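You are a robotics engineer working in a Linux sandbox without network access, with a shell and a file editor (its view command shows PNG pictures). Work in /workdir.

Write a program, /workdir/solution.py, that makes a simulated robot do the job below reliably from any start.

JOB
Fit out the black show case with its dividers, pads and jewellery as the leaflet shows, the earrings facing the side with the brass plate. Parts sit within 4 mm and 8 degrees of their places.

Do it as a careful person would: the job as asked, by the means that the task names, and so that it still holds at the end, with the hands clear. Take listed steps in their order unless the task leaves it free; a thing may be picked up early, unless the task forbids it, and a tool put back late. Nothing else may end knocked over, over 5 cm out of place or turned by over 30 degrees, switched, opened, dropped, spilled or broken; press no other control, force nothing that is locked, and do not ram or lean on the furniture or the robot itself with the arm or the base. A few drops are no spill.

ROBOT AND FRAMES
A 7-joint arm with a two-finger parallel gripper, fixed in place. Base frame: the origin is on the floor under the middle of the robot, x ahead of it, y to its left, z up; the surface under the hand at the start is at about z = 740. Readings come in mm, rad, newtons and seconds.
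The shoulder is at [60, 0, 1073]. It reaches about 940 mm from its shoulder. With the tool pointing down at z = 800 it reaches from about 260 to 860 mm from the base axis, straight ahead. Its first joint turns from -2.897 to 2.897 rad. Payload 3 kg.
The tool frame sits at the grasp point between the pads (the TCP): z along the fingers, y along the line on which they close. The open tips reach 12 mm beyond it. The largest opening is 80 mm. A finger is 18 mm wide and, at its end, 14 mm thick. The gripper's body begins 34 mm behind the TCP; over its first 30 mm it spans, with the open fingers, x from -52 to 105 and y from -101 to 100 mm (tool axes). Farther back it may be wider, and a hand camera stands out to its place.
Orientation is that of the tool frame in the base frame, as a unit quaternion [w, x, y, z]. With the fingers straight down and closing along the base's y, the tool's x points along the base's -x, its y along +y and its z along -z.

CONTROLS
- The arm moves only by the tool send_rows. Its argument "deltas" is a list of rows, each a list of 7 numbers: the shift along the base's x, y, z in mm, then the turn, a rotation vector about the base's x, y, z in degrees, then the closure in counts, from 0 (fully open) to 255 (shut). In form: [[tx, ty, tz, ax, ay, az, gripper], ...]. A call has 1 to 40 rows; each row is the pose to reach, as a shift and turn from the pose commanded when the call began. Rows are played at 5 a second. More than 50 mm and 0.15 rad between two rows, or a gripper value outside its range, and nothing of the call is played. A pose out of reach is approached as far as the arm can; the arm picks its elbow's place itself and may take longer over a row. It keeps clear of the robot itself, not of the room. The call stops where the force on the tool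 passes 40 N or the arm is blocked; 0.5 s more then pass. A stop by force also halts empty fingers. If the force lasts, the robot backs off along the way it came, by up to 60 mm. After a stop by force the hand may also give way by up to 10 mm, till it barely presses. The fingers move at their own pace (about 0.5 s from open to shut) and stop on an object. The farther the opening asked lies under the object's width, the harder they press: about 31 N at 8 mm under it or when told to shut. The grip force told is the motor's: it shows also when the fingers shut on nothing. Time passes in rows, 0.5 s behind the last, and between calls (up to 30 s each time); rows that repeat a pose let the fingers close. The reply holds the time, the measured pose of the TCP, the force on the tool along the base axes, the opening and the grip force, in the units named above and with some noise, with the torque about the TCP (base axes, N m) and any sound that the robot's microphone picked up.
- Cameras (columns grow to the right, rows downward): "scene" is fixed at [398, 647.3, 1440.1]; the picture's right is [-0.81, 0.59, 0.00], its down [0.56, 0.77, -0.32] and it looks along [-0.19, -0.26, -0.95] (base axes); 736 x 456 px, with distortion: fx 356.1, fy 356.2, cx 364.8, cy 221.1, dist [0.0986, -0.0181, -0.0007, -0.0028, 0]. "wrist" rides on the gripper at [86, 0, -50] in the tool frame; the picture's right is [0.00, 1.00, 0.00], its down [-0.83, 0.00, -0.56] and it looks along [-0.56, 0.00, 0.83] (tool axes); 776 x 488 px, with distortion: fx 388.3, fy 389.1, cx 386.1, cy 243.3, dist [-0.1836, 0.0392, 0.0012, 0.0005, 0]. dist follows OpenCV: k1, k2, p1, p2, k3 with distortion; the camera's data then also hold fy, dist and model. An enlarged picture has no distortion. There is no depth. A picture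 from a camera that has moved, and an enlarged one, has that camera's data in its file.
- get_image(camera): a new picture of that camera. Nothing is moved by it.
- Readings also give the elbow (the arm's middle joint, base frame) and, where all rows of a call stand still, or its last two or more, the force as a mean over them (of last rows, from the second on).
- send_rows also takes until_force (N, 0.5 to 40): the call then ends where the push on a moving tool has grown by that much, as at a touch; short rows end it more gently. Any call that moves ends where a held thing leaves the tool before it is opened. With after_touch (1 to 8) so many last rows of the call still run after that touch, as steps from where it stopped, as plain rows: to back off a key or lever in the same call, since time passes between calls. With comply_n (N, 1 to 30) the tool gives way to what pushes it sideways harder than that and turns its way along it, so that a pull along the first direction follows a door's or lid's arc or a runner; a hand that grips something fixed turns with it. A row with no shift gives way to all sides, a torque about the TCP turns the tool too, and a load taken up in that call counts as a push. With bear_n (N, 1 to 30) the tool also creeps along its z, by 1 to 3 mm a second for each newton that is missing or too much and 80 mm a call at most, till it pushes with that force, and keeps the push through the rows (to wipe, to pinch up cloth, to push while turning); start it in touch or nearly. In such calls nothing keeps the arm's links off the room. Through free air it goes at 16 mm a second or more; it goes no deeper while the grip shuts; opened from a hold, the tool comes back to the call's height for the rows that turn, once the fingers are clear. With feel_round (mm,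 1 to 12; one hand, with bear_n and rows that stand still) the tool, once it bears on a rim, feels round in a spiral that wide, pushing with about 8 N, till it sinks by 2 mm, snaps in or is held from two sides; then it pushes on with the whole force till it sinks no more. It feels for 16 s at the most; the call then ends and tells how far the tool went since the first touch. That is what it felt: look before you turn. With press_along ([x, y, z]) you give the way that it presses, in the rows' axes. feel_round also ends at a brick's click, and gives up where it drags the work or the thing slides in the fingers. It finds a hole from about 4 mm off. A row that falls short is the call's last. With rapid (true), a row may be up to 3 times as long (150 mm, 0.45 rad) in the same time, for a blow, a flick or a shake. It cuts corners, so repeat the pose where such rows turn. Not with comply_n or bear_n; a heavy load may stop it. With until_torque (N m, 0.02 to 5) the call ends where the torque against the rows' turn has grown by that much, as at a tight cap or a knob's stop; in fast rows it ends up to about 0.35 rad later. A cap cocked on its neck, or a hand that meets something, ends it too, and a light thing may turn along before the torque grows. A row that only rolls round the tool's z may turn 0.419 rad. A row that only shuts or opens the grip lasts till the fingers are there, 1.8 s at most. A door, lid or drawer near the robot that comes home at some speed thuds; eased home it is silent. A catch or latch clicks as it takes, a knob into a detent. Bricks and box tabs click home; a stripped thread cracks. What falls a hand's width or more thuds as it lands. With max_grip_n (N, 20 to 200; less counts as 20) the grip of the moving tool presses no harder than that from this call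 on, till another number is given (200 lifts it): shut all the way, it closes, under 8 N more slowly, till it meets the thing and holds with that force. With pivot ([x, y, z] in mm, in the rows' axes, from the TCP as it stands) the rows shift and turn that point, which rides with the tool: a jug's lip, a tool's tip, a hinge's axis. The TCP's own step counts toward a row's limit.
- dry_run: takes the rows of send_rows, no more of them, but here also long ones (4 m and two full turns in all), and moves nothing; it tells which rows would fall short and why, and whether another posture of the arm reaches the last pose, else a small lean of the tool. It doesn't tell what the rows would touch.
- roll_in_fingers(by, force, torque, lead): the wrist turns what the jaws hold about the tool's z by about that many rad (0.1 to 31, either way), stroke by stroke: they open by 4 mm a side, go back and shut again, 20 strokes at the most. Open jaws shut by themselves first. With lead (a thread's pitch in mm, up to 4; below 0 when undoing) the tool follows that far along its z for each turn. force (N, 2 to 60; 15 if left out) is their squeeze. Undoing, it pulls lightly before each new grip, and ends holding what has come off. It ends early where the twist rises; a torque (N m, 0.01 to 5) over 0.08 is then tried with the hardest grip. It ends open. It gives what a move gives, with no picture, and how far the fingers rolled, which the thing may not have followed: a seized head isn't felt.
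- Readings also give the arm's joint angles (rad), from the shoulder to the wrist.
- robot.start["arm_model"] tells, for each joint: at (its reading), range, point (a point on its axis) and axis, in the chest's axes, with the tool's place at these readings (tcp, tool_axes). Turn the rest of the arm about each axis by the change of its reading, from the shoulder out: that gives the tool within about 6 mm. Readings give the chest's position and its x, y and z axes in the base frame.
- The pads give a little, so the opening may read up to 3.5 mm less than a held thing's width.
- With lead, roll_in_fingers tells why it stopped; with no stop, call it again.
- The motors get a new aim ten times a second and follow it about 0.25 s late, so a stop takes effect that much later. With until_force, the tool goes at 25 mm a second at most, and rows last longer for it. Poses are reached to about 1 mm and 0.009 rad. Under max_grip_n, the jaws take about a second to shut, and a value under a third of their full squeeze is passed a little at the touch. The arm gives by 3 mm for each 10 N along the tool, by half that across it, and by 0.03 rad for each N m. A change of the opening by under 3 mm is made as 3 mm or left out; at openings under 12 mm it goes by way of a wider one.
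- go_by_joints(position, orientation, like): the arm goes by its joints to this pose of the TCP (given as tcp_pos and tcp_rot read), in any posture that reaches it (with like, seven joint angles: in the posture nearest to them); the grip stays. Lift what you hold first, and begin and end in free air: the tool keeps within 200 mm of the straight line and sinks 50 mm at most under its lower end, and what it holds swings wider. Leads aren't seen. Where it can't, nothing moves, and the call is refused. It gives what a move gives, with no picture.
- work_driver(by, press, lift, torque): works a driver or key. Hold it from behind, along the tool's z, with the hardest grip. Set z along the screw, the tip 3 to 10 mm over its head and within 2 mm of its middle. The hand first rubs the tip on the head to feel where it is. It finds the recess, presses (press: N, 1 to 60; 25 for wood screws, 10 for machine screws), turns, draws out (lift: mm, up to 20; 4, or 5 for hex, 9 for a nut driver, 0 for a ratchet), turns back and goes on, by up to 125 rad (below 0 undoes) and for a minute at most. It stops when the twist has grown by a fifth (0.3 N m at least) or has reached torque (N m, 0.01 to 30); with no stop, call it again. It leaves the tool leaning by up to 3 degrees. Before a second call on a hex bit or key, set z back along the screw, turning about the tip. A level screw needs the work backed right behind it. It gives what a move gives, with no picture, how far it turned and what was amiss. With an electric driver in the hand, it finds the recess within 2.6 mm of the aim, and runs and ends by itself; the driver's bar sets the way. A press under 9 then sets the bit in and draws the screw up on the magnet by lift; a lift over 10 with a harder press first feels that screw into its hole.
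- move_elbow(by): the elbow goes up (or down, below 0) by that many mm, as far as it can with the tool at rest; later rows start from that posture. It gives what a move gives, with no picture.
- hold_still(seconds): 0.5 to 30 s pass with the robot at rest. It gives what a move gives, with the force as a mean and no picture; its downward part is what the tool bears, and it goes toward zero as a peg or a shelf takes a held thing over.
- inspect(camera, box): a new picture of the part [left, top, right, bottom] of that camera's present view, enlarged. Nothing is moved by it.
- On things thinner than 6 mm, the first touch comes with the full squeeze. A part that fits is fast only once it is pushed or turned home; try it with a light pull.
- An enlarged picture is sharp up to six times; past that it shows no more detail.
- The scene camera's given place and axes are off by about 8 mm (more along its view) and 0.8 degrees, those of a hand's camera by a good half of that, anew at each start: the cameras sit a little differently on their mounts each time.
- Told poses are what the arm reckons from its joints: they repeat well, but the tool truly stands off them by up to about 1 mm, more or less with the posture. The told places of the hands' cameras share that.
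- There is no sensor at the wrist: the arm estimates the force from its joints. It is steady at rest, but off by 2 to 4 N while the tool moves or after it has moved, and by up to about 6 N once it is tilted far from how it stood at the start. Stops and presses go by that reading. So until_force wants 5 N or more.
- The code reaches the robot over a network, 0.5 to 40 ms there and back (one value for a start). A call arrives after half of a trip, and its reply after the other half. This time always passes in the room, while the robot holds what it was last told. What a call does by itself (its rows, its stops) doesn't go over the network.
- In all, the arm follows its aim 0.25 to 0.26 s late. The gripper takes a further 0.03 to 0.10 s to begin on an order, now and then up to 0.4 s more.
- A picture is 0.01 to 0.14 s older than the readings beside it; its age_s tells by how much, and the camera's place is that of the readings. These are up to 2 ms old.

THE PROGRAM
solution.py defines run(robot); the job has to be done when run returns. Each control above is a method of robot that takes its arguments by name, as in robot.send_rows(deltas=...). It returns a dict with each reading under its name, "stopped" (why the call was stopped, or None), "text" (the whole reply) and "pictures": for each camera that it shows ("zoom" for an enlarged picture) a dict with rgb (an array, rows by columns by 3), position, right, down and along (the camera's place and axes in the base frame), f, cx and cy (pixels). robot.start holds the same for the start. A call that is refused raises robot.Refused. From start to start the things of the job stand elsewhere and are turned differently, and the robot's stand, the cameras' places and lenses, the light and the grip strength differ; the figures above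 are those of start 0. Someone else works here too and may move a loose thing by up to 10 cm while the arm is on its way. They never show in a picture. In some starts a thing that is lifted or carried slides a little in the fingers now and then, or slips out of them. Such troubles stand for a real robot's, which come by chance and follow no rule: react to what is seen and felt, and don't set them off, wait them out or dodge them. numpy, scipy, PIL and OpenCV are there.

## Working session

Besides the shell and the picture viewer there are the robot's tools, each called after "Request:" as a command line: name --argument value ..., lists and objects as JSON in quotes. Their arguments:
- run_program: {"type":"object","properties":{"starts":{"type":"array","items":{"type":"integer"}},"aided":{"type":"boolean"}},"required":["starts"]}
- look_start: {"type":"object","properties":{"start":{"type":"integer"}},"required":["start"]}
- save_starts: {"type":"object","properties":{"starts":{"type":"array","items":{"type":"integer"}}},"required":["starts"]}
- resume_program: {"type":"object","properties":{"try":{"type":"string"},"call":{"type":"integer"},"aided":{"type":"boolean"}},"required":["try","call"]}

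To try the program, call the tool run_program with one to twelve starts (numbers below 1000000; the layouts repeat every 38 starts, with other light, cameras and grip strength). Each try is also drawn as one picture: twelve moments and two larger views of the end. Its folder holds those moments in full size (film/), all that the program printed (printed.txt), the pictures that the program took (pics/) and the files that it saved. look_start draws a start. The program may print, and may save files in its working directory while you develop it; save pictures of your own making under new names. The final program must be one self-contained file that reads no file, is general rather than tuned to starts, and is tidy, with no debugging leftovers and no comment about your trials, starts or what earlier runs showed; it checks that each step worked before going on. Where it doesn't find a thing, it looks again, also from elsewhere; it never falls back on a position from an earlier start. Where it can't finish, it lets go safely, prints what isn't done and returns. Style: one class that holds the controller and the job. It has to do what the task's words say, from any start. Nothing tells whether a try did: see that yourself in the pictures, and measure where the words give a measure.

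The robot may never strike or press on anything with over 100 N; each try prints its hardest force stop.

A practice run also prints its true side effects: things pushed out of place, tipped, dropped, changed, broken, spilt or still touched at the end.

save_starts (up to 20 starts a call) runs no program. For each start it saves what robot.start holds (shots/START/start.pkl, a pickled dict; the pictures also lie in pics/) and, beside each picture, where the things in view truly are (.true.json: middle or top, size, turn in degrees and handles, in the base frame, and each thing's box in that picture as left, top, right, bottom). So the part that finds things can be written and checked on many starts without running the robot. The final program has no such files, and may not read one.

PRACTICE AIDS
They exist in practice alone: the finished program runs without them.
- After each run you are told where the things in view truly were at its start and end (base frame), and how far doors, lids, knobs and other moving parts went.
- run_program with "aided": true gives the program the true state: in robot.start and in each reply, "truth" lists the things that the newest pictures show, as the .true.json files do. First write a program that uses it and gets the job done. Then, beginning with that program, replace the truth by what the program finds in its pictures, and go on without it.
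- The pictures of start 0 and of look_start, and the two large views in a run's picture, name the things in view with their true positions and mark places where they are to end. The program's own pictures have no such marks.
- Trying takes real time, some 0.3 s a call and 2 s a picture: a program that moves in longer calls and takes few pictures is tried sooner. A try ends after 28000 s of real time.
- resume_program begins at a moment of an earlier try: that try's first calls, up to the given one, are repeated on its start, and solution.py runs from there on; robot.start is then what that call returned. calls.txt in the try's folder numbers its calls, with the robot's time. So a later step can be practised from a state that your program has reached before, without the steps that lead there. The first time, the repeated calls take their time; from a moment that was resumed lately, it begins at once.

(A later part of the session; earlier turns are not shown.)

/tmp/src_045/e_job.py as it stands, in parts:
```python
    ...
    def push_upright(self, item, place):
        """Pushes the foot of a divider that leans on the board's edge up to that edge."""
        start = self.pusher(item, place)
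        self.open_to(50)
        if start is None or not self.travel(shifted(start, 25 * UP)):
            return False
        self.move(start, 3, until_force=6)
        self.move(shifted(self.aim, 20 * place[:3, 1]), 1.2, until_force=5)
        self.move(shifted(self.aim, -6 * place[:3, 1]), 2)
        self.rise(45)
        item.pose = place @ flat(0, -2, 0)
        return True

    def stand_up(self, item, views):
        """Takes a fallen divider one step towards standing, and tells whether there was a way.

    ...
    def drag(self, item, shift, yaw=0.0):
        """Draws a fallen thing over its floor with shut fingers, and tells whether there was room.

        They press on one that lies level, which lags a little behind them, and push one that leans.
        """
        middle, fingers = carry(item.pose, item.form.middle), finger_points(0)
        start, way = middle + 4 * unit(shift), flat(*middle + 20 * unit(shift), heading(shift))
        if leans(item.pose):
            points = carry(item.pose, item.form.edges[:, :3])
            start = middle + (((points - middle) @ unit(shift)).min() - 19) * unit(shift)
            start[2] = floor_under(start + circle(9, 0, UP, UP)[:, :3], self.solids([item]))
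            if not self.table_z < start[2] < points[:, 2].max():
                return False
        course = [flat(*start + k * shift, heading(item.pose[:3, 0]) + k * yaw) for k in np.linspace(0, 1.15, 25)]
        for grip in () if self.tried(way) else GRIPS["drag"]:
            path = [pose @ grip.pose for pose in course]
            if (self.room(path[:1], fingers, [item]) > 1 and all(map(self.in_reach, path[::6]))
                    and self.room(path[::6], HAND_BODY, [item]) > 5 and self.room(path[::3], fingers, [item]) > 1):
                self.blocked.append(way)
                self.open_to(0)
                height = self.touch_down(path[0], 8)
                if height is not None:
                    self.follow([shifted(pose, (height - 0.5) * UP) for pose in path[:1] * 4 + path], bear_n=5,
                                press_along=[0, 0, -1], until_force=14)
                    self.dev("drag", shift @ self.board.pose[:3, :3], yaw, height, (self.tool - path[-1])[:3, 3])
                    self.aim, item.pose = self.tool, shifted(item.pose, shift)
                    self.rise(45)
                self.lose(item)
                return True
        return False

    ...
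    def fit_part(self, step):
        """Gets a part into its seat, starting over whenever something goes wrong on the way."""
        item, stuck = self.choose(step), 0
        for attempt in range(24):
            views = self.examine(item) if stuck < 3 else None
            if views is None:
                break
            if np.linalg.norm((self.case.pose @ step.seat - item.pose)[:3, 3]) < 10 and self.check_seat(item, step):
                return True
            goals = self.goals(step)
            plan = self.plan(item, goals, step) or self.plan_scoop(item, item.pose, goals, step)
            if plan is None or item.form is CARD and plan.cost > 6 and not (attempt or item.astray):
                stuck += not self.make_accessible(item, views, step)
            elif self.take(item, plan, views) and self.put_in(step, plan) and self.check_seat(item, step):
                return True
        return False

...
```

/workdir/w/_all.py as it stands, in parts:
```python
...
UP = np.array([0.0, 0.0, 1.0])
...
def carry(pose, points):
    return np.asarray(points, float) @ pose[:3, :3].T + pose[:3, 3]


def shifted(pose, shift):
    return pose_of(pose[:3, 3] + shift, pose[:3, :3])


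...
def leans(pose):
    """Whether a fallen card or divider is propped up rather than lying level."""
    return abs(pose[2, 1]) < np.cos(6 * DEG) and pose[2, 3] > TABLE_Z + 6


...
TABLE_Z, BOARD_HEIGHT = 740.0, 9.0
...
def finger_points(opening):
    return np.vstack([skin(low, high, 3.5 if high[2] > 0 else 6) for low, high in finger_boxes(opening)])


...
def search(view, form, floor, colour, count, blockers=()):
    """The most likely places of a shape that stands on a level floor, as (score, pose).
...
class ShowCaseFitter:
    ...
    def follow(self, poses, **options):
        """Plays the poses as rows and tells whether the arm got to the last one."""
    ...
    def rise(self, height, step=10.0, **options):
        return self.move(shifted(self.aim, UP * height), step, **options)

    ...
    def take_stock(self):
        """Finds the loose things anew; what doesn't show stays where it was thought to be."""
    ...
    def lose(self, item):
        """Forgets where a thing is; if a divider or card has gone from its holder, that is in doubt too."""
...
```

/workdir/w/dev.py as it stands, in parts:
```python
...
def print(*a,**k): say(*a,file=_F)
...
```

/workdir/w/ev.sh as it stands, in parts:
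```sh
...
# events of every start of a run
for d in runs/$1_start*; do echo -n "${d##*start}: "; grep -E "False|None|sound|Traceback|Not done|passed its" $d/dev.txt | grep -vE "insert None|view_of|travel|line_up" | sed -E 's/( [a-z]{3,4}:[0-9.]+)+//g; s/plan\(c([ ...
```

View /workdir/w/m1.png

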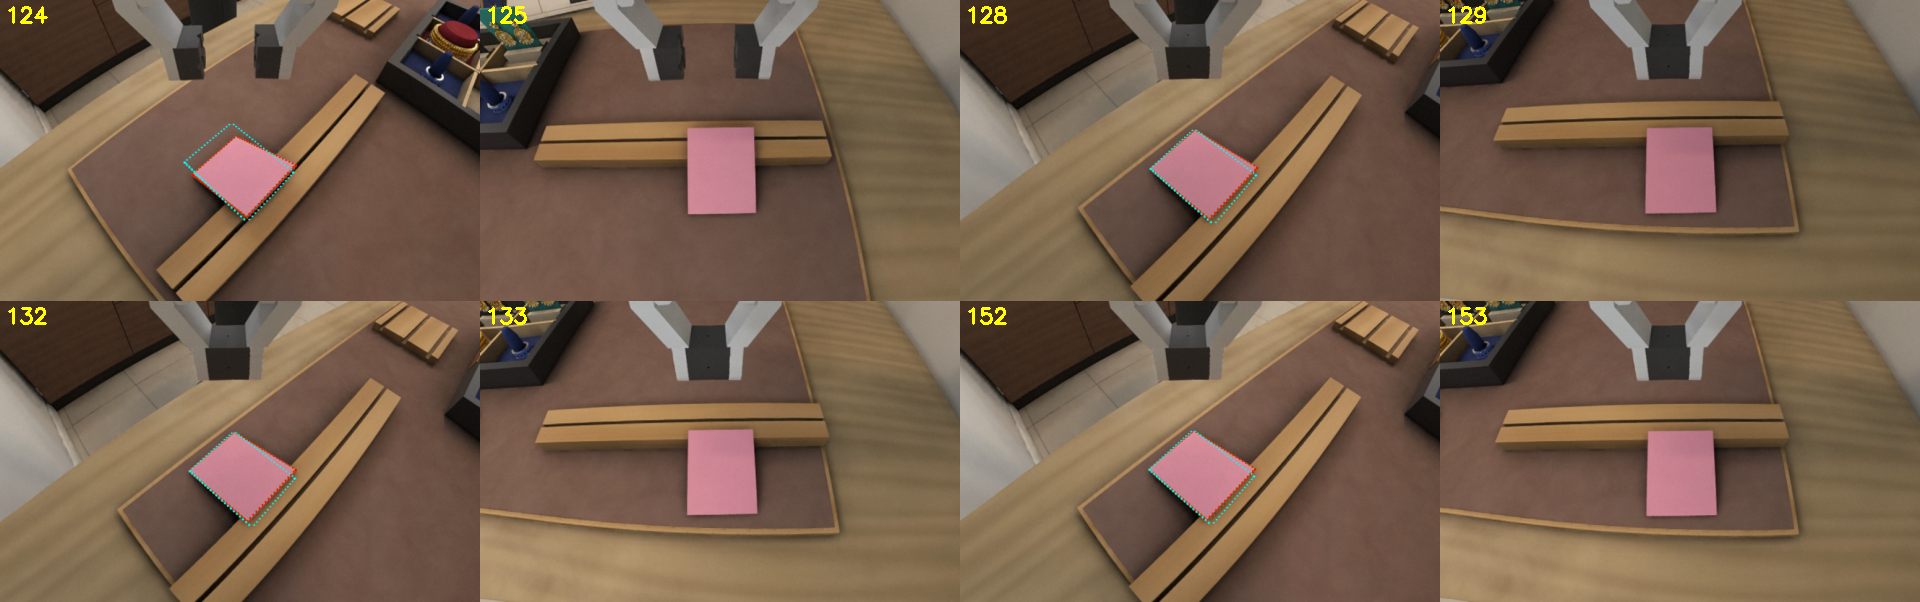

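```bash
cd /workdir; grep -n "def " src/d_find.py | tr '\n' ' ' | sed 's/ \+/ /g'; echo; python - <<'E'
import re
s=open('src/d_find.py').read()
for n in ('take_stock','lose','examine','refit','close_view','at_case','beyond_board'):
    m=re.search(r'    def %s\(.*?(?=\n    def |\n    # ---|\Z)'%n,s,flags=re.S); print(m.group(0) if m else n+' ?')
E
grep -n "def leans" -A5 src/*.py; grep -n "def floor_under" -A8 src/*.py; cat w/dev.py | head -60
```

```text
4: def set_case(self, pose): 10: def sweep_for_case(self): 22: def measure_case(self): 48: def balance_colours(self, near, overhead): 58: def find_plate(self, views): 75: def survey(self, places): 82: def spot(self, views): 93: def blockers(self, item): 96: def find_board(self, item, views): 103: def find_leaflet(self, item, views): 110: def find_divider(self, item, views): 121: def along_slot(self, item, views, slot, heights): 128: def find_card(self, item, views): 143: def likely_places(self, item, views): 164: def find_loose(self, item, views): 180: def beyond_board(self, point): 183: def is_free(self, item, pose): 197: def coloured(self, item, pose, views): 215: def resting(self, item, pose): 236: def squared(self, item, pose): 246: def unrest(self, item, pose): 251: def settle(self, item, pose, views, doubt): 255: def attempt(start, spread, draws, favour): 282: def take_stock(self): 294: def look_round(self, point): 302: def lose(self, item): 313: def close_view(self, item, side=0.0): 325: def refit(self, item, views, doubt): 333: def right_way_up(self, item, views): 335: def contrast(pose): 343: def right_way_round(self, item, views): 345: def hues(view, pose, y, heights): 349: def likelihood(pose): 361: def examine(self, item): 383: def held_solids(self, view): 386: def refit_case(self, view): 401: def at_case(self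, item): 405: def seek_case(self): 
    def take_stock(self):
        """Finds the loose things anew; what doesn't show stays where it was thought to be."""
        views = self.survey(SURVEY)
        loose = [item for item in self.things[3:] if item.seat is None and item is not self.held]
        former = [item.pose for item in loose]
        for item in loose:
            item.pose = None
        self.spot(views)
        for item, pose in zip(loose, former):
            if item.pose is None and pose is not None and self.is_free(item, pose):
                item.pose = pose

    def lose(self, item):
        """Forgets where a thing is; if a divider or card has gone from its holder, that is in doubt too."""
        if item.pose is not None:
            item.last = carry(item.pose, item.form.middle)
        for holder, forms in ((self.divider_holder, (LONG, SHORT)), (self.card_holder, (CARD,))):
            if item is holder or not item.astray and any(item.form is form for form in forms):
                for other in self.things:
                    if other is holder or other.seat is None and any(other.form is form for form in forms):
                        other.pose = None
        item.pose, item.seat, item.astray = None, None, item is not self.card_holder

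    def examine(self, item):
        """Measures a thing from near by, a stray from both sides, and returns the pictures.

        If it has gone, it is sought where it last was, then all over the board, then round the board.
        """
        for search_for_it in (lambda: None, lambda: item.last is None or self.look_round(item.last),
                              self.take_stock, lambda: self.spot(self.survey(WIDER_SURVEY)), self.take_stock):
            search_for_it()
            if item.pose is not None:
                views = [self.close_view(item, side) for side in (135 * DEG, 0)[not item.astray:]]
                views = [view for view in views[::-1] if view is not None]
                if not views:
                    self.retreat()
                elif self.refit(item, views, 7 if item.astray else 4):
                    if item.astray and self.at_case(item) and self.refit_case(views[0]) is None:
                        self.seek_case()
                    if item.astray and item.form.thin:
                        (self.right_way_round if item.form is CARD else self.right_way_up)(item, views)
                    return views
            self.lose(item)
        return None

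    def refit(self, item, views, doubt):
        """Measures a thing anew and tells whether it is still about where it was."""
        pose, support = self.settle(item, item.pose, views, doubt)
        if support < 0.45 or not self.coloured(item, pose, views[:1]):
            return False
        item.pose = pose
        return True

    def close_view(self, item, side=0.0):
        """A picture of a thing from near by; dividers and cards are seen from their sides."""
        form = item.form
        yaws = self.facing + np.array([0, -30, 30, -60, 60, 90]) * DEG
        standing = form.thin and abs(item.pose[2, 1]) < 0.7
        slants = (46, 54, 62, 38, 30) if standing else (30, 38, 46, 54, 62, 20, 10)
        if form.thin:
            skew = wrapped(heading(item.pose[:3, 1 if standing else 2]) - self.facing, np.pi)
            yaws = self.facing + skew + np.array([0, -25, 25, 180, -50, 50]) * DEG
        return self.view_of(carry(item.pose, form.middle), 150 + 1.1 * form.half.max(), yaws + side, slants,
                            [item] if item.seat is None and not item.astray else self.things)

    def at_case(self, item):
        """Whether a thing lies on the case or close beside it."""
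        return gap(carry(inverse(self.case.pose) @ item.pose, [item.form.middle]), CASE.solids) < 35

    def beyond_board(self, point):
        return (np.abs(carry(inverse(self.board.pose), point)[:2]) - BOARD.half).max()

src/a_geometry.py:71:def leans(pose):
src/a_geometry.py-72-    """Whether a fallen card or divider is propped up rather than lying level."""
src/a_geometry.py-73-    return abs(pose[2, 1]) < np.cos(6 * DEG) and pose[2, 3] > TABLE_Z + 6
src/a_geometry.py-74-
src/a_geometry.py-75-
src/a_geometry.py-76-def levelled(pose):
src/a_geometry.py:344:def floor_under(points, solids):
src/a_geometry.py-345-    """The height at which points that come straight down first meet one of the solids."""
src/a_geometry.py-346-    heights = [-np.inf]
src/a_geometry.py-347-    for solid in solids:
src/a_geometry.py-348-        roof = solid[solid[:, 2] > 0.1]
src/a_geometry.py-349-        tops = ((roof[:, 3] - points[:, :2] @ roof[:, :2].T) / roof[:, 2]).min(1)
src/a_geometry.py-350-        heights += list(tops[(np.c_[points[:, :2], tops - 0.1] @ solid[:, :3].T <= solid[:, 3]).all(1)])
src/a_geometry.py-351-    return max(heights)
src/a_geometry.py-352-


# ======== development harness
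import pickle,base64,time,traceback
np.set_printoptions(precision=2,suppress=True,linewidth=200)
_F=open('dev.txt','w',buffering=1); say=print
def print(*a,**k): say(*a,file=_F)
class Counting:
    def __init__(s,robot,n0): s.r=robot; s.start=robot.start; s.Refused=robot.Refused; s.n=n0; s.t=robot.start.get('t',0); s.pic=0; s.truth=robot.start.get('truth')
    def __getattr__(s,k):
        f=getattr(s.r,k)
        def g(**kw):
            s.n+=1; r=f(**kw); s.t=r.get('t',s.t); s.q=r.get('joint angles',getattr(s,'q',None))
            if k=='get_image': s.pic+=1; s.truth=r.get('truth')
            if k=='send_rows' and (r['stopped'] or 'out of reach' in r['text']): print('   ! call',s.n,str(r['stopped']).replace('the force on the tool changed by as much as was asked; the commanded pose now lies on the row\'s line, as far along as the tool got','touch'),'F',r['force'],'open',r['grip_width'],'at',r['tcp_pos'],'' if r['stopped'] else r['text'][:300])
            if k=='send_rows' and ('sound' in r['text'] or 'thud' in r['text'] or 'click' in r['text']): print('   ! sound',s.n,[l for l in r['text'].split('\n') if 'sound' in l or 'thud' in l or 'click' in l])
            if k=='dry_run' and 'fall short' in r['text'] and VERBOSE>1: print('   dry',r['text'][:200])
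            return r
        return g
def state_of(s):
    return dict(gain=s.gain,mount=s.mount,told=s.told_mount,aim=s.aim,grip=s.grip,table_z=s.table_z,middle=s.middle,facing=s.facing,poses=[(x.pose,x.seat) for x in s.things],astray=[(x.astray,x.last) for x in s.things],held=None if s.held is None else [x is s.held for x in s.things].index(True),hold=s.hold,gripped=s.gripped,home=s.holder_home)
def set_state(s,d):
    s.mount,s.told_mount,s.aim,s.grip,s.table_z,s.middle,s.facing,s.hold,s.holder_home=[d[k] for k in 'mount told aim grip table_z middle facing hold home'.split()]
    for x,(p,q) in zip(s.things,d['poses']): x.pose,x.seat=p,q
    for x,(p,q) in zip(s.things,d.get('astray',[])): x.astray,x.last=p,q
    s.gain=d.get('gain',s.gain); s.gripped=d.get('gripped'); s.held=None if d['held'] is None else s.things[d['held']]
def brief(x):
    if isinstance(x,SimpleNamespace):
        if hasattr(x,'name'): return x.name
        if hasattr(x,'image'): return 'view%d'%x.n
        if hasattr(x,'mouth'): return '%s/%s'%(x.form.kind,x.colour)
        if hasattr(x,'take'): return 'plan(c%.1f lean %.0f/%.0f yaw %.0f/%.0f open %.0f%s)'%(x.cost,tilt_of(x.take@pose_of(axes=TOOL_DOWN))/DEG,tilt_of(x.put@pose_of(axes=TOOL_DOWN))/DEG,heading(-x.take[:3,0])/DEG,heading(-x.put[:3,0])/DEG,x.opening,' drop%.0f'%x.drop*(x.drop>0))
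        return 'ns'
    if isinstance(x,np.ndarray) and x.shape==(4,4): return 'P(%.1f %.1f %.1f y%.2f t%.1f)'%(*x[:3,3],heading(x[:3,0])/DEG,tilt_of(x)/DEG)
    if isinstance(x,(list,tuple)): return '['+','.join(brief(y) for y in x[:4])+']'
    if isinstance(x,(float,np.floating)): return '%.3g'%x
    return str(x)
def run(robot):
    R=Counting(robot,RESUME[0] if RESUME else 0)
    if RESUME:
        R.start=dict(pickle.loads(base64.b64decode(RESUME[3])),**{k:robot.start[k] for k in ('tcp_pos','tcp_rot','force','grip_width','stopped','elbow','joint angles')})
    s=ShowCaseFitter(R); LOG={'views':[],'fits':[],'steps':{}}; t0=time.time(); sup=[]
    if RESUME: set_state(s,pickle.loads(base64.b64decode(RESUME[2])))
    look=s.look
    def lk():
        v=look(); v.n=len(LOG['views']); LOG['views'].append(dict(call=R.n,q=R.q,truth=R.truth,state=state_of(s),jpg=cv2.imencode('.jpg',((v.image/s.gain)[...,::-1]*255+.5).clip(0,255).astype(np.uint8),[cv2.IMWRITE_JPEG_QUALITY,97,cv2.IMWRITE_JPEG_SAMPLING_FACTOR,cv2.IMWRITE_JPEG_SAMPLING_FACTOR_444])[1] if KEEP else None,**{k:getattr(v,k) for k in ('tool','camera','focal','centre','dist','fingers')})); return v
    s.look=lk
    bf=globals()['best_fit']
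    def bfit(views,form,*a,**k):
        r=bf(views,form,*a,**k); LOG['fits'].append(([v.n for v in views],form.kind,r[0],r[1])); sup.append('%s:%.2f'%(form.kind[:4],r[1])); return r
    globals()['best_fit']=bfit
    def wrap(name,always):
        f=getattr(s,name)
        def g(*a,**k):
            if name=='fit_part':
                i=[x is a[0] for x in STEPS].index(True); LOG['steps'].setdefault(i,(R.n,state_of(s))); print('== step',i,brief(a[0]),'call',R.n,'t %.0f real %.0f'%(R.t,time.time()-t0))
            n=len(sup); r=f(*a,**k)
            if always or r is None or r is False:
                extra=''
                if name=='refit_held': extra=brief(pose_of(axes=TOOL_DOWN)@s.hold)
```

```bash
cd /workdir; python - <<'E'
p='src/e_job.py'; s=open(p).read()
def sub(old,new):
    global s
    assert s.count(old)==1,old; s=s.replace(old,new)
sub('''        They press on one that lies level, which lags a little behind them, and push one that leans.
        """
        middle, fingers = carry(item.pose, item.form.middle), finger_points(0)
''','''        They press on one that lies level, which lags a little behind them, and push one that leans.
        Over anything but the board they then keep clear, so as not to take it along.
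        """
        middle, fingers = carry(item.pose, item.form.middle), finger_points(0)
''')
sub('''            if not self.table_z < start[2] < points[:, 2].max():
                return False
''','''            if not self.table_z < start[2] < points[:, 2].max():
                return False
        aloft = leans(item.pose) and start[2] > self.table_z + BOARD_HEIGHT + 3
        clearance, pressing = (0.5, {}) if aloft else (-0.5, {"bear_n": 5, "press_along": [0, 0, -1]})
''')
sub('''                    self.follow([shifted(pose, (height - 0.5) * UP) for pose in path[:1] * 4 + path], bear_n=5,
                                press_along=[0, 0, -1], until_force=14)
''','''                    self.follow([shifted(pose, (height + clearance) * UP) for pose in path[:1] * 4 + path],
                                until_force=14, **pressing)
''')
sub('''                    self.rise(45)
                self.lose(item)
                return True
''','''                    self.rise(45)
                self.lose(item)
                if height is None:
                    self.take_stock()
                return True
''')
open(p,'w').write(s)
E
python w/build.py --loud "take put_in topple lean_on_holder drag_towards steepen check_seat take_stock" --resume 046_start1037 15:123
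```

```text
resume 046_start1037 call 572
```

Request:
resume_program --try "046_start1037" --call 572 --aided false

```text
start 1037: the program ran to its end; ended at 1759 s after 559 calls; force stops 0; side effects: none; picture: runs/047_start1037/film.png
truly, at the start (base frame, mm): black show case middle [724.0, -152.0, 764.0], turned -89.0 degrees; long divider middle [584.0, -156.0, 765.0], turned -89.0 degrees; short divider middle [549.0, -156.0, 765.0], turned -89.0 degrees; short divider middle [514.0, -157.0, 765.0], turned -89.0 degrees; cream slotted pad middle [765.0, 48.0, 758.0], turned -89.0 degrees; pink earring card middle [778.0, -516.0, 785.0], turned -89.0 degrees; cream slotted pad middle [816.0, 175.0, 758.0], turned 61.0 degrees; black earring card middle [774.0, -346.0, 785.0], turned -89.0 degrees; cream slotted pad middle [588.0, 128.0, 758.0], turned -14.0 degrees; teal earring card middle [776.0, -431.0, 785.0], turned -89.0 degrees; blue finger pad middle [650.0, 253.0, 770.0], turned 44.0 degrees; gold band ring middle [476.0, 116.0, 750.0], turned -139.0 degrees; narrow gold bangle middle [511.0, -26.0, 755.0], turned -165.0 degrees; blue finger pad middle [663.0, -354.0, 770.0], turned -89.0 degrees; silver band ring middle [702.0, -533.0, 753.0], turned -6.0 degrees; narrow silver bangle middle [521.0, -503.0, 755.0], turned -18.0 degrees
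truly, at the end (base frame, mm): black show case middle [724.0, -153.0, 764.0], turned -89.0 degrees; long divider middle [724.0, -153.0, 766.0], turned -89.0 degrees; short divider middle [725.0, -193.0, 766.0], turned -179.0 degrees; short divider middle [723.0, -113.0, 766.0], turned -179.0 degrees; cream slotted pad middle [764.0, -151.0, 764.0], turned -89.0 degrees; pink earring card middle [760.0, -71.0, 794.0], turned -89.0 degrees; cream slotted pad middle [766.0, -232.0, 764.0], turned -89.0 degrees; black earring card middle [761.0, -152.0, 794.0], turned -89.0 degrees; cream slotted pad middle [762.0, -71.0, 764.0], turned 91.0 degrees; teal earring card middle [762.0, -233.0, 794.0], turned -89.0 degrees; blue finger pad middle [682.0, -74.0, 776.0], turned 1.0 degrees; gold band ring middle [683.0, -73.0, 764.0], turned -147.0 degrees; narrow gold bangle middle [683.0, -156.0, 778.0], turned -165.0 degrees; blue finger pad middle [686.0, -234.0, 776.0], turned -89.0 degrees; silver band ring middle [686.0, -234.0, 764.0], turned -1.0 degrees; narrow silver bangle middle [684.0, -155.0, 766.0], turned -3.0 degrees
seated 16 real 883
```

```bash
cd /workdir; d=$(ls -d runs/* | tail -1); echo $d; cat $d/dev.txt | sed -E 's/( [a-z]{3,4}:[0-9.]+)+//g; s/P\([^)]*\)//g; s/ +/ /g' | cut -c1-130 | grep -vE "held|miss|pad |elbow|view_of" | head -60
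```

```text
runs/047_start1037
== step 15 card/pink call 572 t 815 real 0
 ! call 604 stopped in row 24: touch F [0.0, -1.5, 3.0] open 0.0 at [664.6, -455.8, 775.1] 
 touch -1.34
 drag [ 16.63 -68. 0.11] 0 -1.34 [ 0.1 -0.5 -1.04]
 drag_towards pink card -3.12 -> True v4
 ! call 637 stopped in row 23: touch F [-0.3, -1.5, 0.9] open 0.0 at [585.9, -474.3, 766.5] 
 touch -0.456
 drag [ 12.18 -78.46 0.12] -0.000376 -0.456 [ 2.42 0.55 -0.96]
 drag_towards pink card -3.12 -> True v8
 ! call 665 stopped in row 13: touch F [-1.5, -0.2, 1.7] open 78.7 at [502.3, -489.2, 776.8] 
 touch 2.28
 take pink card plan(c2.9 lean 24/0 yaw -90/-89 open 22) -> False open 22.1 v12
 ! call 709 stopped in row 24: touch F [-0.6, -0.8, 0.9] open 0.0 at [530.1, -487.1, 766.6] 
 touch -0.104
 drag [ -0.76 -21.51 0.03] 0.0243 -0.104 [ 1.89 -1.44 -0.8 ]
 drag_towards pink card -3.12 -> True v14
 ! call 737 stopped in row 13: touch F [-1.6, -1.1, 2.8] open 78.7 at [502.5, -489.1, 777.6] 
 touch 2.09
 take pink card plan(c12.9 lean 24/0 yaw -89/-89 open 22) -> True open 0.9 v18
 line_up card/pink -> None v19
 put_in card/pink plan(c12.9 lean 24/0 yaw -89/-89 open 22) -> False v19
 ! call 782 stopped in row 18: touch F [-0.8, -1.3, 3.3] open 78.7 at [712.5, -54.0, 813.1] 
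 touch -0.703
 take pink card plan(c9.1 lean 24/0 yaw -90/-89 open 22) -> False open 22.1 v23
 topple pink card -> False v25
 ! call 834 stopped in row 22: touch F [-1.3, -1.2, 2.2] open 0.0 at [744.6, -70.5, 794.0] 
 touch 0.0682
 drag [ 24.2 -25.29 0.05] 0 0.0682 [ 0.36 -0.17 1.17]
 drag_towards pink card -3.12 -> True v25
 take pink card plan(c4.2 lean 24/16 yaw 168/91 open 22) -> True open 0.7 v29
 ! call 877 stopped in row 8: touch F [0.5, -1.9, 0.7] open 0.9 at [578.8, 120.4, 809.1] 
 topple pink card -> True v29
 ! call 911 stopped in row 23: touch F [-0.6, -1.1, 1.1] open 0.0 at [580.0, 106.2, 766.6] 
 touch -0.137
 drag [-50.57 -48.4 0.05] 1.2 -0.137 [ 0.94 0.21 -0.84]
 drag_towards pink card -3.12 -> True v34
 ! call 945 stopped in row 20: touch F [-0.7, 0.0, 0.4] open 0.0 at [528.8, 168.4, 766.6] 
 touch -0.0298
 drag [ -6.57 -35.54 0.05] 0.259 -0.0298 [ 0.64 -0.39 -0.53]
 drag_towards pink card -3.12 -> True v39
 ! call 975 stopped in row 11: touch F [-1.7, -1.2, 0.7] open 78.9 at [489.6, 174.4, 774.7] 
 touch 1.56
 take pink card plan(c3.3 lean 24/0 yaw -88/-89 open 22) -> False open 22.1 v43
 retreat [0.04,-0.48,0,2.64]
 ! call 1029 stopped in row 20: touch F [-0.3, -1.8, 0.2] open 0.0 at [515.5, 174.2, 766.7] 
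 touch 0.261
 drag [ 1.7 -21.4 0.03] -0.012 0.261 [ 1.43 0.75 -0.34]
 drag_towards pink card -3.12 -> True v45
 ! call 1059 stopped in row 14: touch F [-1.0, -0.7, 1.8] open 78.9 at [489.4, 173.5, 774.3] 
 touch 1.23
 take pink card plan(c13.3 lean 24/0 yaw -88/-89 open 22) -> True open 0.9 v49
 ! call 1080 stopped in row 18: touch F [-1.2, -1.3, 0.8] open 0.9 at [761.8, -71.4, 833.1] 
 insert None 5.27
 put_in card/pink plan(c13.3 lean 24/0 yaw -88/-89 open 22) -> True v52
 seat [-0.77 -1.31 0.2 ] 0.795 0.784
 check_seat pink card card/pink -> True v53
 seat [ 0.16 -0.99 0.46] 0.623 0.895
 check_seat gold ring ring/gold -> True v54
 seat [-0.4 0.18 -0.45] 4.96 0.696
 check_seat gold bangle bangle/gold -> True v55
```

```bash
cd /workdir; grep -c "left the tool" runs/047_start1037/dev.txt; grep "left the tool" runs/047_start1037/dev.txt | cut -c1-30,100-200; grep -n "def scooping" -A32 src/a_geometry.py; grep -n "def card_shape" -A22 src/a_geometry.py;  grep -n "def laid_flat" -A10 src/a_geometry.py; OMP_NUM_THREADS=1 python w/show.py 047_start1037 11,13,17,42,44,48 3 640
```

```text
1
   ! call 752 stopped in row 4d one F [-1.0, -1.1, 1.7] open 0.0 at [763.1, -68.6, 854.3] 
441:def scooping(card, grip, solids):
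442-    """The stages by which one open jaw goes under the edge of a fallen card and tips it up into a grip.
443-
444-    A stage is the card's slope and the tool's pose as a function of its tilt. Also returns the
445-    card's pose at the end.
446-    """
447-    tool = card @ grip.pose
448-    length = 2 * (carry(inverse(grip.pose), CARD.middle)[2] - 3)
449-    out, side, first = unit(-tool[:3, 2] * (1, 1, 0)), np.sign(tool[2, 1]), -np.arcsin(tool[2, 2])
450-    hinge, foot = np.cross(UP, out), carry(tool, (0, -side, 3 + length))
451-    middle = carry(card, CARD.middle) + length / 2 * tool[:3, 2]
452-    room, floor = footing(middle + np.outer(range(-22, 23, 4), hinge), -out, solids)
453-    hollow = max(0.0, foot[2] - floor - 4)
454-
455-    def stage(slope, slid, depth=6.5):
456-        def pose(tilt):
457-            axes = turn(hinge * tilt) @ tool_axes(heading(out) + side * np.pi / 2)
458-            sunk = np.interp(slope - max(first, 0), (12 * DEG, 36 * DEG), (0, hollow))
459-            edge = foot - slid * out - sunk * UP + turn(-hinge * slope) @ out * length
460-            return pose_of(edge + axes @ (0, side * 39.5, depth - 12), axes)
461-        return slope, pose
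462-
463-    # The foot of a flat card gives way as it is tipped up; that of a steep one doesn't.
464-    push = min(np.interp(first, (0.35, 0.65), (18, 3)) + hollow / 2, room + 2)
465-    stages = [stage(first, slid) for slid in (-8, -4, -1, 2)]
466-    stages += [stage(first + k * (SCOOPED - first), min(4 + 50 * k, push)) for k in np.linspace(0, 1, 20) ** 1.7]
467-    stages += [stage(SCOOPED, push, depth) for depth in (8.5, 10.5)]
468-    risen = stage(SCOOPED, push, 9)[1](np.pi / 2 - SCOOPED) @ flat(0, -side * 38.5, 0) @ inverse(grip.pose)
469-    return stages, risen
470-
471-
472-# ---------------------------------------------------------------- the leaflet's steps
473-
227:def card_shape():
228-    """The earrings hang on the side of -y."""
229-    low, high = (-25, -1, 0), (25, 1, 64)
230-    ends = [line((s * 25, -0.6, z), (s * 25, 0.6, z), UP * (z - 1) / 63, (s, 0, 0), 0.3)
231-            for s, z in product((1, -1), (0, 64))]
232-    return shape("card", (25, 1), 64, [box(low, high)], [box_edges(low, high, 3.0), *ends])
233-
234-
235-def slab_shape(kind, half_x, half_y, height):
236-    low, high = (-half_x, -half_y, 0), (half_x, half_y, height)
237-    return shape(kind, (half_x, half_y), height, [box(low, high)], [box_edges(low, high, foot=False)], turns=2)
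238-
239-
240-def divider_holder_shape():
241-    slab, sides = slab_shape("divider holder", 55, 47, 12), (-47, -37.3, -32.7, -2.3, 2.3, 32.7, 37.3, 47)
242-    slab.solids = [box((-55, -47, 0), (55, 47, 5)),
243-                   *[box((-55, a, 0), (55, b, 12)) for a, b in zip(sides[::2], sides[1::2])]]
244-    return slab
245-
246-
247-def card_holder_shape():
248-    bars = [((-124.8, a, 0), (124.8, b, 14)) for a, b in ((1.5, 18), (-18, -1.5))]
249-    return shape("card holder", (124.8, 18), 14, [box(*bar) for bar in bars],
289:def laid_flat(form):
290-    """The slab that a thin shape makes when it lies, and the shape's pose in the slab's axes."""
291-    slab = slab_shape("lying " + form.kind, form.half[0], form.height / 2, 2 * form.half[1])
292-    return slab, pose_of((0, -form.height / 2, form.half[1]), turn([-np.pi / 2, 0, 0]))
293-
294-
295-def on_edge(quarters):
296-    """The level floor under a card that is turned by so many quarters in its plane, in the card's axes."""
297-    axes = turn([0, quarters * np.pi / 2, 0])
298-    return pose_of(CARD.middle - (32, 25)[quarters % 2] * axes[:, 2], axes)
299-
```

View /workdir/w/m.png

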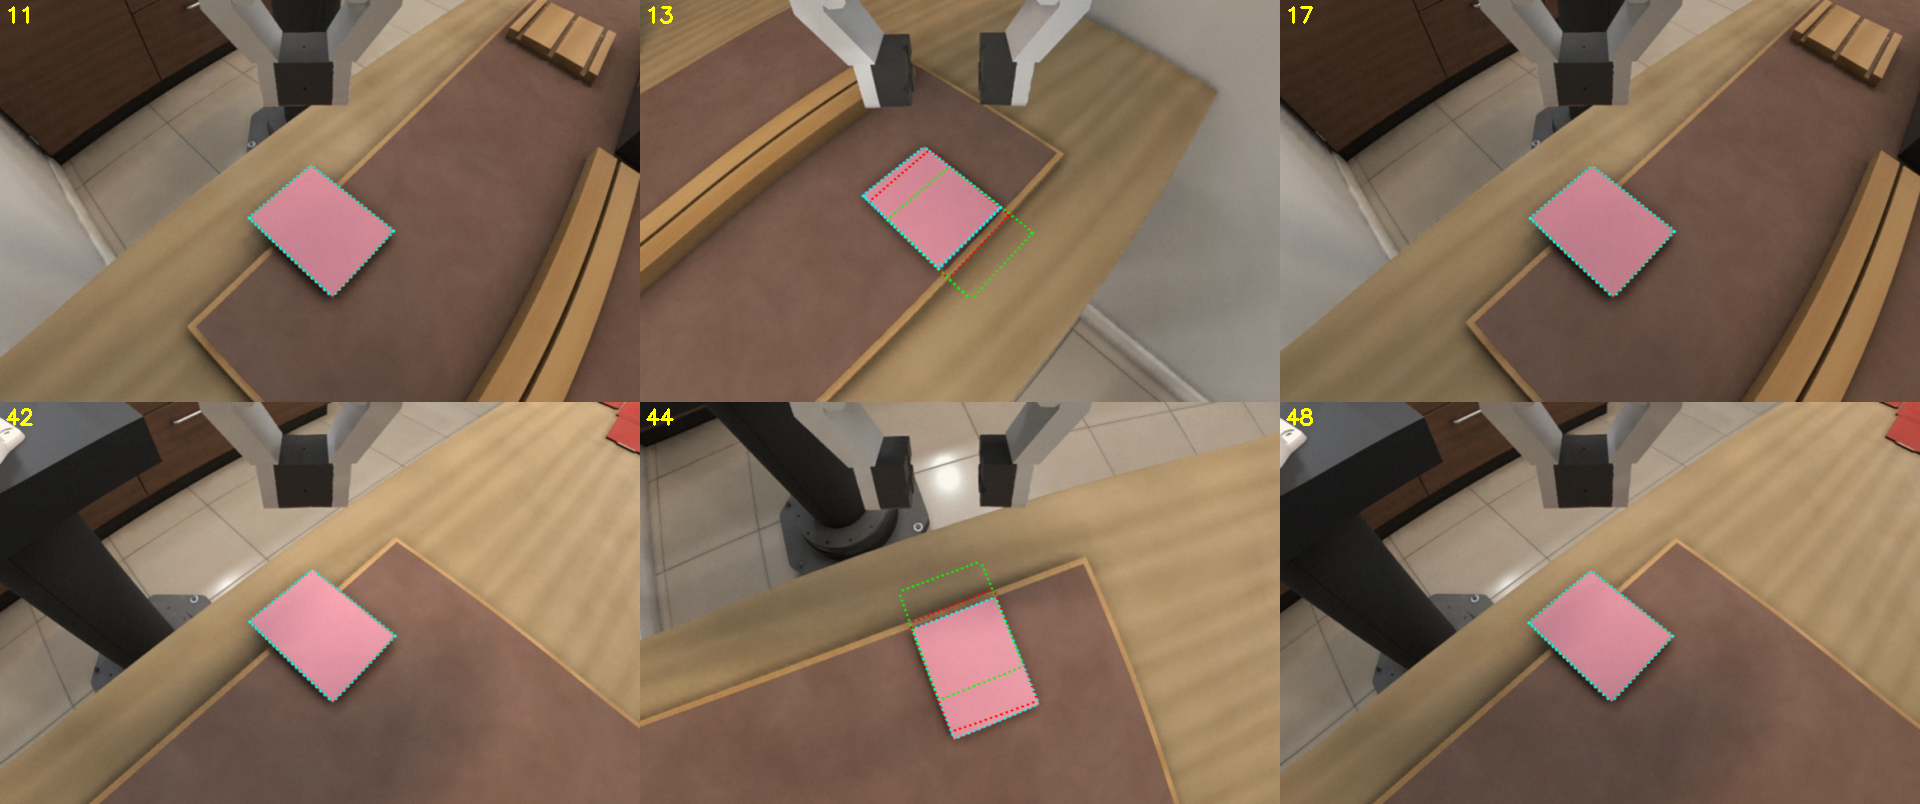

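```bash
cd /workdir; sed -i 's/for attempt in range(24):/for attempt in range(32):/' src/e_job.py; python w/build.py --final; awk 'length>120' solution.py; grep -n "dev\b\|pickle\|truth\|RESUME" solution.py; diff /tmp/final_045.py solution.py; cp solution.py /tmp/final_048.py; rm -rf /tmp/src_048; cp -r src /tmp/src_048
```

```text
1776a1777
>         Over anything but the board they then keep clear, so as not to take it along.
1785a1787,1788
>         aloft = leans(item.pose) and start[2] > self.table_z + BOARD_HEIGHT + 3
>         clearance, pressing = (0.5, {}) if aloft else (-0.5, {"bear_n": 5, "press_along": [0, 0, -1]})
1795,1796c1798,1799
<                     self.follow([shifted(pose, (height - 0.5) * UP) for pose in path[:1] * 4 + path], bear_n=5,
<                                 press_along=[0, 0, -1], until_force=14)
---
>                     self.follow([shifted(pose, (height + clearance) * UP) for pose in path[:1] * 4 + path],
>                                 until_force=14, **pressing)
1799a1803,1804
>                 if height is None:
>                     self.take_stock()
1956c1961
<         for attempt in range(24):
---
>         for attempt in range(32):
```

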